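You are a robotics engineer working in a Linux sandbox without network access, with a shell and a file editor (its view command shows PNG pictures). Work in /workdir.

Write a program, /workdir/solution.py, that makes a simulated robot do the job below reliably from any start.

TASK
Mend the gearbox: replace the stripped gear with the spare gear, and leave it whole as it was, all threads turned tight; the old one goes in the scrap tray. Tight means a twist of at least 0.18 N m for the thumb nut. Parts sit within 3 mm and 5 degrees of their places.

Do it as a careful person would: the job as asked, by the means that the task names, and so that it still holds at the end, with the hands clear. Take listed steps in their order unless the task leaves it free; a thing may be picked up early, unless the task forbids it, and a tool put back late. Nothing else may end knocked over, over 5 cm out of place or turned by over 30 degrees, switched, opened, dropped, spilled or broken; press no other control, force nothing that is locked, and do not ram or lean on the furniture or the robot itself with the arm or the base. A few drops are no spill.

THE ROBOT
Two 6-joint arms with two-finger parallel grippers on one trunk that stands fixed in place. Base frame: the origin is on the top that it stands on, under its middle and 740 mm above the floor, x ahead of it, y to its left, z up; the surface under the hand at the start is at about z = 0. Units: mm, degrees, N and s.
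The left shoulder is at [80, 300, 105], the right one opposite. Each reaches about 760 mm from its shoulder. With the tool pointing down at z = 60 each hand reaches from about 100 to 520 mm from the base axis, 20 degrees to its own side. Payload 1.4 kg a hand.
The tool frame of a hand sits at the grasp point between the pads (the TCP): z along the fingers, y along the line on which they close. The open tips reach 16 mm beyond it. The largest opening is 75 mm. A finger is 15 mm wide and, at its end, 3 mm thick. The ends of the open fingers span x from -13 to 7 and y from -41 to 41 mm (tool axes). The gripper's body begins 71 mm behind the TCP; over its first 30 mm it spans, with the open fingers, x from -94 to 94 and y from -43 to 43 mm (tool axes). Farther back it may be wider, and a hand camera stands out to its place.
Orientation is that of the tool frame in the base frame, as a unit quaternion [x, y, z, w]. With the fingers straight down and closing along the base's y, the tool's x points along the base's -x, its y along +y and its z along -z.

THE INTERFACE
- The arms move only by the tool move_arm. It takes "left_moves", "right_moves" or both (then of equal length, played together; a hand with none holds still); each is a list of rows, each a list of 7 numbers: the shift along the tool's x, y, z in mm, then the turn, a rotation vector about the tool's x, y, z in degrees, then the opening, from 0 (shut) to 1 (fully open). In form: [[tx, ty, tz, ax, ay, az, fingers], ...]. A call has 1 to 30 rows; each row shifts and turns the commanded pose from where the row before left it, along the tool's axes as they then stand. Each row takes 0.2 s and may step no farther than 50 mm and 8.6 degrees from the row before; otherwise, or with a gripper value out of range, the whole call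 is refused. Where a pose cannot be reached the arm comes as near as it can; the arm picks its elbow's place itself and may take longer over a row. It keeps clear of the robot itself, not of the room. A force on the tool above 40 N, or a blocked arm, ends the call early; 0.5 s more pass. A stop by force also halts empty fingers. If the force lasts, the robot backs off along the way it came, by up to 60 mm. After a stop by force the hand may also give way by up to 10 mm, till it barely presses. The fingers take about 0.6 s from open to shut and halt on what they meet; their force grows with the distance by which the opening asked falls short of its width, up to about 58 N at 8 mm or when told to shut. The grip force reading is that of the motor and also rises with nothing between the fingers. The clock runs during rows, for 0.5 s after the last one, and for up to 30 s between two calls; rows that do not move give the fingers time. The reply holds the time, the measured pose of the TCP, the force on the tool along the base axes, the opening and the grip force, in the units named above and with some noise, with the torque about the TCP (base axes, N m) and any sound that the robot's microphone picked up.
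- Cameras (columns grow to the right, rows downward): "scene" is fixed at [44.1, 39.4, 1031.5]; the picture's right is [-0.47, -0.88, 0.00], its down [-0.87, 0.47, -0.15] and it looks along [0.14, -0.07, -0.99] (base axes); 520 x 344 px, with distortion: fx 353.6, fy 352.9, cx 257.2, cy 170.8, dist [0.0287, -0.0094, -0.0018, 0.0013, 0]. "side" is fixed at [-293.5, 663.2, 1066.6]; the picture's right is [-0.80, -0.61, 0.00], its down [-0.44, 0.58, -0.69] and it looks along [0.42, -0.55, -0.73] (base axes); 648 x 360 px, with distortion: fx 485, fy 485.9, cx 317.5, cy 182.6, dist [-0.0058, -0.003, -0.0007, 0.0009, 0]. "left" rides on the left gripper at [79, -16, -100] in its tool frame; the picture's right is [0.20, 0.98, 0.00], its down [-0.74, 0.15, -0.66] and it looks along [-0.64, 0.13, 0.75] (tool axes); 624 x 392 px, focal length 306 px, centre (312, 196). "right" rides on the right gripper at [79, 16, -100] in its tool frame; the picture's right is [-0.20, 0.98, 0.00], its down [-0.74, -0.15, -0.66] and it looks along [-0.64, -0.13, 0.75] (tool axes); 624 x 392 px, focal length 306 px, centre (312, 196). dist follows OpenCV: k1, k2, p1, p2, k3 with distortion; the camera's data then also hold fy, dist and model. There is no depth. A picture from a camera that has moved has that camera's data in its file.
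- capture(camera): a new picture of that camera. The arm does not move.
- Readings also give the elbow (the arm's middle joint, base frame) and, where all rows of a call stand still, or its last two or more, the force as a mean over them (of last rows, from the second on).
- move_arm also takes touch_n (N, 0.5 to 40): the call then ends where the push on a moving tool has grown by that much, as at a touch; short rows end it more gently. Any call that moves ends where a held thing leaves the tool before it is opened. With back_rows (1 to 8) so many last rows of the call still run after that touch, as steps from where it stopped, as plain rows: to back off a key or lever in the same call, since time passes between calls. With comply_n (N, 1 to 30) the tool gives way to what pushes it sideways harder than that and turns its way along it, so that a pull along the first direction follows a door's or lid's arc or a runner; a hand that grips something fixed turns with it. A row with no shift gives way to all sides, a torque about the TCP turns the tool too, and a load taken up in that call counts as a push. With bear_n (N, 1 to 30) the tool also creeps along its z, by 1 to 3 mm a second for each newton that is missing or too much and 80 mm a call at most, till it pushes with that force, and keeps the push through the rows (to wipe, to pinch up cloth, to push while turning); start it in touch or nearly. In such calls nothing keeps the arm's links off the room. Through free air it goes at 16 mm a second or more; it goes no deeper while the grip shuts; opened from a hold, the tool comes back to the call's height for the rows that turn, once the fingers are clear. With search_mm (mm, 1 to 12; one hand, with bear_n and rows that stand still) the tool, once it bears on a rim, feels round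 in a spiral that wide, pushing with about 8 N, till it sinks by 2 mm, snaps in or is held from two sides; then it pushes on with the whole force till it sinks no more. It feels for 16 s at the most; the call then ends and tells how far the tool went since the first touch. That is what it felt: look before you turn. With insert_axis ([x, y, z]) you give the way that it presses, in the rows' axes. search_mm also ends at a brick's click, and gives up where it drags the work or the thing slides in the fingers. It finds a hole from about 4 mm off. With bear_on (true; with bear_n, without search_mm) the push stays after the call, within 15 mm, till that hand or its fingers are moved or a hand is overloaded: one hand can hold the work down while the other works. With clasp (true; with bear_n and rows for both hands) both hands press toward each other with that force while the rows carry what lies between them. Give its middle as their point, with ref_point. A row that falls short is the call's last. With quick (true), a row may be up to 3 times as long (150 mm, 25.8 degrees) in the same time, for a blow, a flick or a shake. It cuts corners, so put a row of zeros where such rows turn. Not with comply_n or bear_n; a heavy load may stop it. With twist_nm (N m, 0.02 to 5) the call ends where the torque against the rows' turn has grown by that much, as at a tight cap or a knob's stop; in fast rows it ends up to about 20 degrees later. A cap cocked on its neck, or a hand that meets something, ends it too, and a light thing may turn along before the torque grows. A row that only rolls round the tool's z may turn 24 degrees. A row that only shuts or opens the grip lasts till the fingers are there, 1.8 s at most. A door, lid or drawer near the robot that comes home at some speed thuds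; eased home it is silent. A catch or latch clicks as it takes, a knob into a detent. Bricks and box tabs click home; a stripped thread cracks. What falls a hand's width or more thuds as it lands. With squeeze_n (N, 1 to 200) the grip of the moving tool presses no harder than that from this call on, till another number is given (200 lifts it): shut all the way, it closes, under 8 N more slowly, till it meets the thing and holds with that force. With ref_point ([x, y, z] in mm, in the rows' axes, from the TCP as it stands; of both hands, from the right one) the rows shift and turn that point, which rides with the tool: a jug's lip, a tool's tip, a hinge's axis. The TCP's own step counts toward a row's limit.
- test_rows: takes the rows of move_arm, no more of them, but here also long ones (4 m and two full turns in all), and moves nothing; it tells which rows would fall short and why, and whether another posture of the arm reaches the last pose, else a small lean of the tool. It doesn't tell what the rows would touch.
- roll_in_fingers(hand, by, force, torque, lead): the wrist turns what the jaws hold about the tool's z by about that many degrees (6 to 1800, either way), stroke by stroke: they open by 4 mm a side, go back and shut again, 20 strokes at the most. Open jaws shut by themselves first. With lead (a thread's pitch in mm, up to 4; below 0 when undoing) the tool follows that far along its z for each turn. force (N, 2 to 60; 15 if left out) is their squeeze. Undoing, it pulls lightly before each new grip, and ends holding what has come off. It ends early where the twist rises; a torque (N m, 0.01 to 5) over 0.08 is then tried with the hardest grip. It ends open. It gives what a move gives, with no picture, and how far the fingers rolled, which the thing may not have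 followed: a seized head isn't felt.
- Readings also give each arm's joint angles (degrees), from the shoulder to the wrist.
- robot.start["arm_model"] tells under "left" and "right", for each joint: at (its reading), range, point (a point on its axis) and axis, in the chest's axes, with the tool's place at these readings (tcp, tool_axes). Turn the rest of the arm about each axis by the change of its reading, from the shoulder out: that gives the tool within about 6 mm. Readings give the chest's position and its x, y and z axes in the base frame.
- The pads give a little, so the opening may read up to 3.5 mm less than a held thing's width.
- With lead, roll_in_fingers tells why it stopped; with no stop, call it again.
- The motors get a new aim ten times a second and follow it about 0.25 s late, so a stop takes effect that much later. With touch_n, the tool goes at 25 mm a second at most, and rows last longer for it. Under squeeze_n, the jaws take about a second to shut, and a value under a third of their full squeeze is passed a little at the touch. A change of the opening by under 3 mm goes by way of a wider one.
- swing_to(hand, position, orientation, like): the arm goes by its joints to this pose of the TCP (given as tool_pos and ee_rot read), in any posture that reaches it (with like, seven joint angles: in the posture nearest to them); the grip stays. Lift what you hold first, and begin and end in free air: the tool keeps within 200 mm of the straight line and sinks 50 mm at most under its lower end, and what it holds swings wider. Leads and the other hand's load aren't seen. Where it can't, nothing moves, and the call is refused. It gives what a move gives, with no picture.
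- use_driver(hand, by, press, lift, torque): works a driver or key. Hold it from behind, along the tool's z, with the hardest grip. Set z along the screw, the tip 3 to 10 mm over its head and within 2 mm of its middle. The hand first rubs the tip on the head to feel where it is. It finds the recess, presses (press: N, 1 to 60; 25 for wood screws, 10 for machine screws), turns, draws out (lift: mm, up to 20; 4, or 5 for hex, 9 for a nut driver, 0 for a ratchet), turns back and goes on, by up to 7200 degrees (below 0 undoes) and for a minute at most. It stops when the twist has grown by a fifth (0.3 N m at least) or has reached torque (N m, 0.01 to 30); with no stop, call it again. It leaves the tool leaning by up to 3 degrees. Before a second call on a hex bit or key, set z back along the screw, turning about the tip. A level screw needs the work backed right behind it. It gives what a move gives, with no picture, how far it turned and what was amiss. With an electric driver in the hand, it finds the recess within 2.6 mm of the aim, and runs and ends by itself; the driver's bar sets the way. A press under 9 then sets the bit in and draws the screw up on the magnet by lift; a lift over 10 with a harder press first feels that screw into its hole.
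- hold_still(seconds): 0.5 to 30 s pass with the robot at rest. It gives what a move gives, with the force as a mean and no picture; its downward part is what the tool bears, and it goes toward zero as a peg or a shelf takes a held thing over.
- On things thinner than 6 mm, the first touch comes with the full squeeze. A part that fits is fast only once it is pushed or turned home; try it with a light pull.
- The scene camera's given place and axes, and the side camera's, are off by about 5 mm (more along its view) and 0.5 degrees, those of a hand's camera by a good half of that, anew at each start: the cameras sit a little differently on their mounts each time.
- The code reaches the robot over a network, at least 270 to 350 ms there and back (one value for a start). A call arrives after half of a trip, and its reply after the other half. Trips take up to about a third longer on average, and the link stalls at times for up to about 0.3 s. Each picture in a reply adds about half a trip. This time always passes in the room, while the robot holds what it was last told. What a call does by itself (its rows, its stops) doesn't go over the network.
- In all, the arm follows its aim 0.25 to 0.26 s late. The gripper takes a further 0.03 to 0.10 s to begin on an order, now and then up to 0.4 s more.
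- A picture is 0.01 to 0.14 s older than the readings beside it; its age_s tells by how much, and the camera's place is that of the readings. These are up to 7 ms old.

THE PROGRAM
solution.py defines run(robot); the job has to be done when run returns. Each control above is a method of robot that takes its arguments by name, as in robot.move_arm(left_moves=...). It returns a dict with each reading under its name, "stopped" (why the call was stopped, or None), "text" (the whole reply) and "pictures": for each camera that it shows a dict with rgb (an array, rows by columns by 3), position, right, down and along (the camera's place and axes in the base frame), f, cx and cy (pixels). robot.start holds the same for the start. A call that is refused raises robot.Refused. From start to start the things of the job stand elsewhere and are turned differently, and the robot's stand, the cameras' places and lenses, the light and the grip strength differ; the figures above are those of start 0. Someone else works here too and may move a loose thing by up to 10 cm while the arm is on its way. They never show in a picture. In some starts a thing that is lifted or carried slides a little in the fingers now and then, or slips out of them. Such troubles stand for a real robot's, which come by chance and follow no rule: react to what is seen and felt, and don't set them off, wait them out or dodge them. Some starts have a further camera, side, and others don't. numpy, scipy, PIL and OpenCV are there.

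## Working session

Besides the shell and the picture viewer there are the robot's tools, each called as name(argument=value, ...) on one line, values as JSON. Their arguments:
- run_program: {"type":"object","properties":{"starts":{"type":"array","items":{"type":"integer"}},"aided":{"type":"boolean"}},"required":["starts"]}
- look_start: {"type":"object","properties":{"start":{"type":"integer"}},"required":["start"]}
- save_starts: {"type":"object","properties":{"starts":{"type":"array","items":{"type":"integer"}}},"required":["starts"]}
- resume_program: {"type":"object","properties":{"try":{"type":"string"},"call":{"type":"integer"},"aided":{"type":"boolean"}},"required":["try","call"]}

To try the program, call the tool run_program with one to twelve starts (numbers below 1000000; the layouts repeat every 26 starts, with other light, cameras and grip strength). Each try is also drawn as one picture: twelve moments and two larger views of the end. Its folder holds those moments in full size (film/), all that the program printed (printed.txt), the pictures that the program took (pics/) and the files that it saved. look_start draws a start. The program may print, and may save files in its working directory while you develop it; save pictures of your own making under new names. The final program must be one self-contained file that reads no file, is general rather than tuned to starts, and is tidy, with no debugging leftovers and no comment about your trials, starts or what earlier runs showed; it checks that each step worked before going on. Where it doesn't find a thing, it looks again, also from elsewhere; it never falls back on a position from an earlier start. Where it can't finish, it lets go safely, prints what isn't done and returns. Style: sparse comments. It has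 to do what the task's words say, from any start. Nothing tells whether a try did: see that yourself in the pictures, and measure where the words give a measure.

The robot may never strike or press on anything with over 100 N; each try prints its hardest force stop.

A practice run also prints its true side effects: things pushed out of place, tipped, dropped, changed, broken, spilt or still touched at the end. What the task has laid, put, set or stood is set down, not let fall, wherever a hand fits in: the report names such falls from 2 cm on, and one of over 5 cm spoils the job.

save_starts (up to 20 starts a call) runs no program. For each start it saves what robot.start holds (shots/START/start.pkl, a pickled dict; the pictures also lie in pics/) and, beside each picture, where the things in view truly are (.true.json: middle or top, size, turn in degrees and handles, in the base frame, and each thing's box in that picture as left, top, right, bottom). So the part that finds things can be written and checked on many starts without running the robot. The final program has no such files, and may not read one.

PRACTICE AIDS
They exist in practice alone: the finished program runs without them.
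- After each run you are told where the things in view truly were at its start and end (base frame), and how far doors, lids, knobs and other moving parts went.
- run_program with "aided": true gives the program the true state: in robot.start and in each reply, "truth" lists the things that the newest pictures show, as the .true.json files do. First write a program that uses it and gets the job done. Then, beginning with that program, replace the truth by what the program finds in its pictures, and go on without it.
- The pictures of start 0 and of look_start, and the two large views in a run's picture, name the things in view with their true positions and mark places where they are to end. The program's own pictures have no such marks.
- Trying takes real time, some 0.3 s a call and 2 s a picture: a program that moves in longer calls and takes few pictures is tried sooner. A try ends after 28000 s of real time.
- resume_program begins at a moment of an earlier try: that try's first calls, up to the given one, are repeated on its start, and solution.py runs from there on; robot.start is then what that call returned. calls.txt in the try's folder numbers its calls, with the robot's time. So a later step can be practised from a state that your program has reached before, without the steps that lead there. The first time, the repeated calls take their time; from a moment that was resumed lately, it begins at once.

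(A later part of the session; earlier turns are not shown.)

View /workdir/runs/067_start518/film.png

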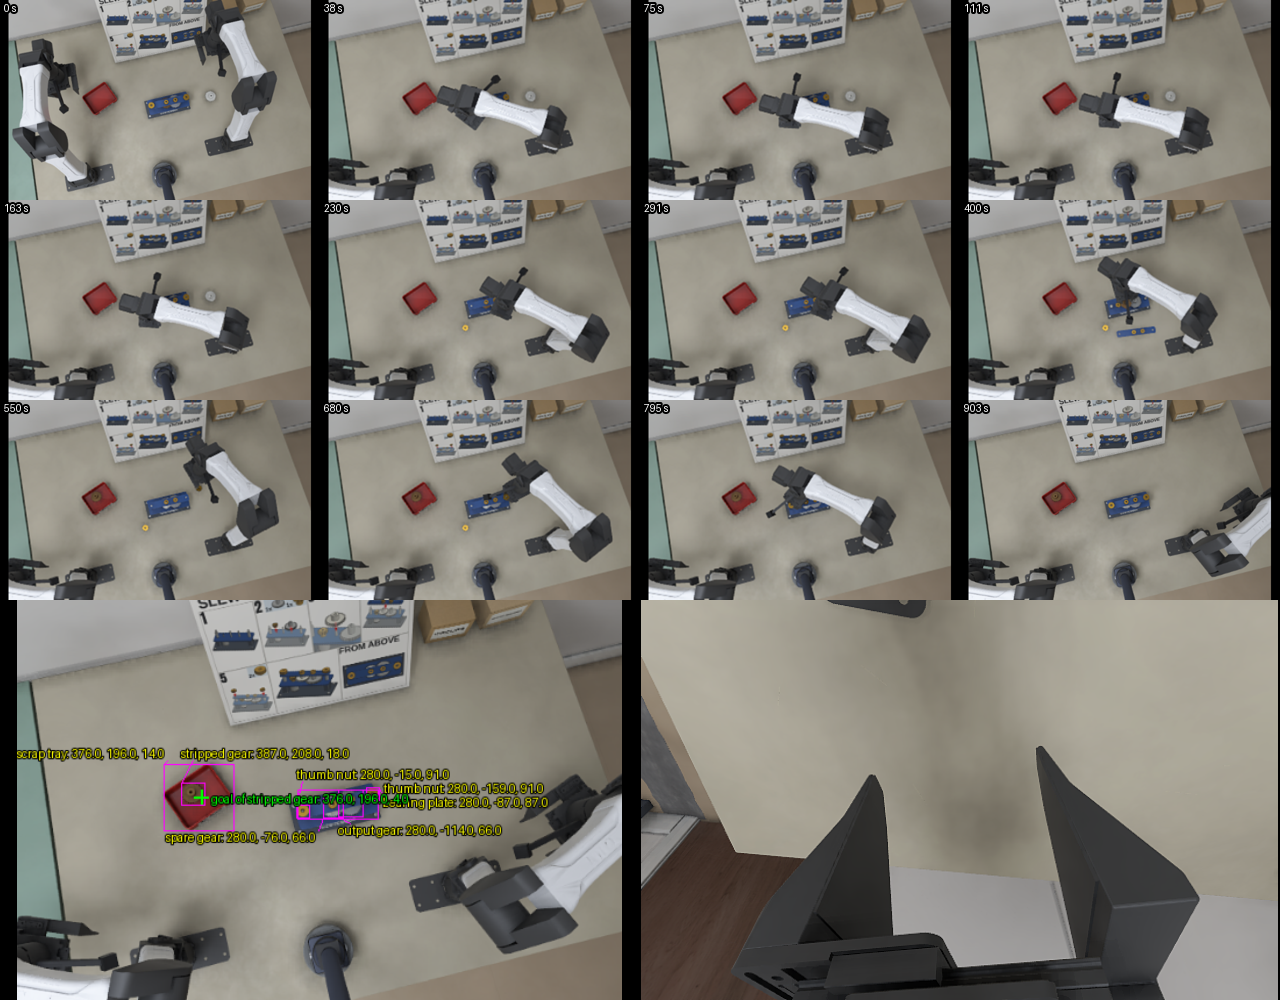

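```bash
cd /workdir && cmp solution.py old/final_v4.py && cmp solution.py runs/067_start523/solution.py && echo "same file as tested"; grep -H . runs/06[67]_*/printed.txt; grep -n "#" solution.py | grep -v -- "-----"
```

```text
same file as tested
runs/066_start506/printed.txt:the spare gear is no longer where it was seen; trying again
runs/066_start507/printed.txt:the bearing plate slipped out of the fingers; trying again
runs/066_start507/printed.txt:the bearing plate slipped out of the fingers; trying again
runs/066_start507/printed.txt:the bearing plate slipped out of the fingers; trying again
runs/066_start511/printed.txt:the bearing plate slipped out of the fingers; trying again
runs/067_start515/printed.txt:the spare gear is no longer where it was seen; trying again
125:JOINTS = [0, 1, 3, 4, 5, 6]  # the third reading is of a joint that is locked
235:# Gearbox frame: origin on the table under the plate's middle, x from the pinion to the output gear.
274:# In the tool frame, y counted from the pad: the fingers' hulls, and their outlines as the hand camera sees them.
316:# Tests on log(blue / red), log(green / red) and log(brightness), each less the table's.
964:        for hand in () if wary else self.hands:  # what is not table close behind an arm is the floor
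1180:            return self.over_tray(part.pose[:3, 3])  # the tray's walls hide it or tint it red
1205:        if norm(point - hand.base) < REST_RADIUS - 20:  # a camera that faces outward looks past it
```

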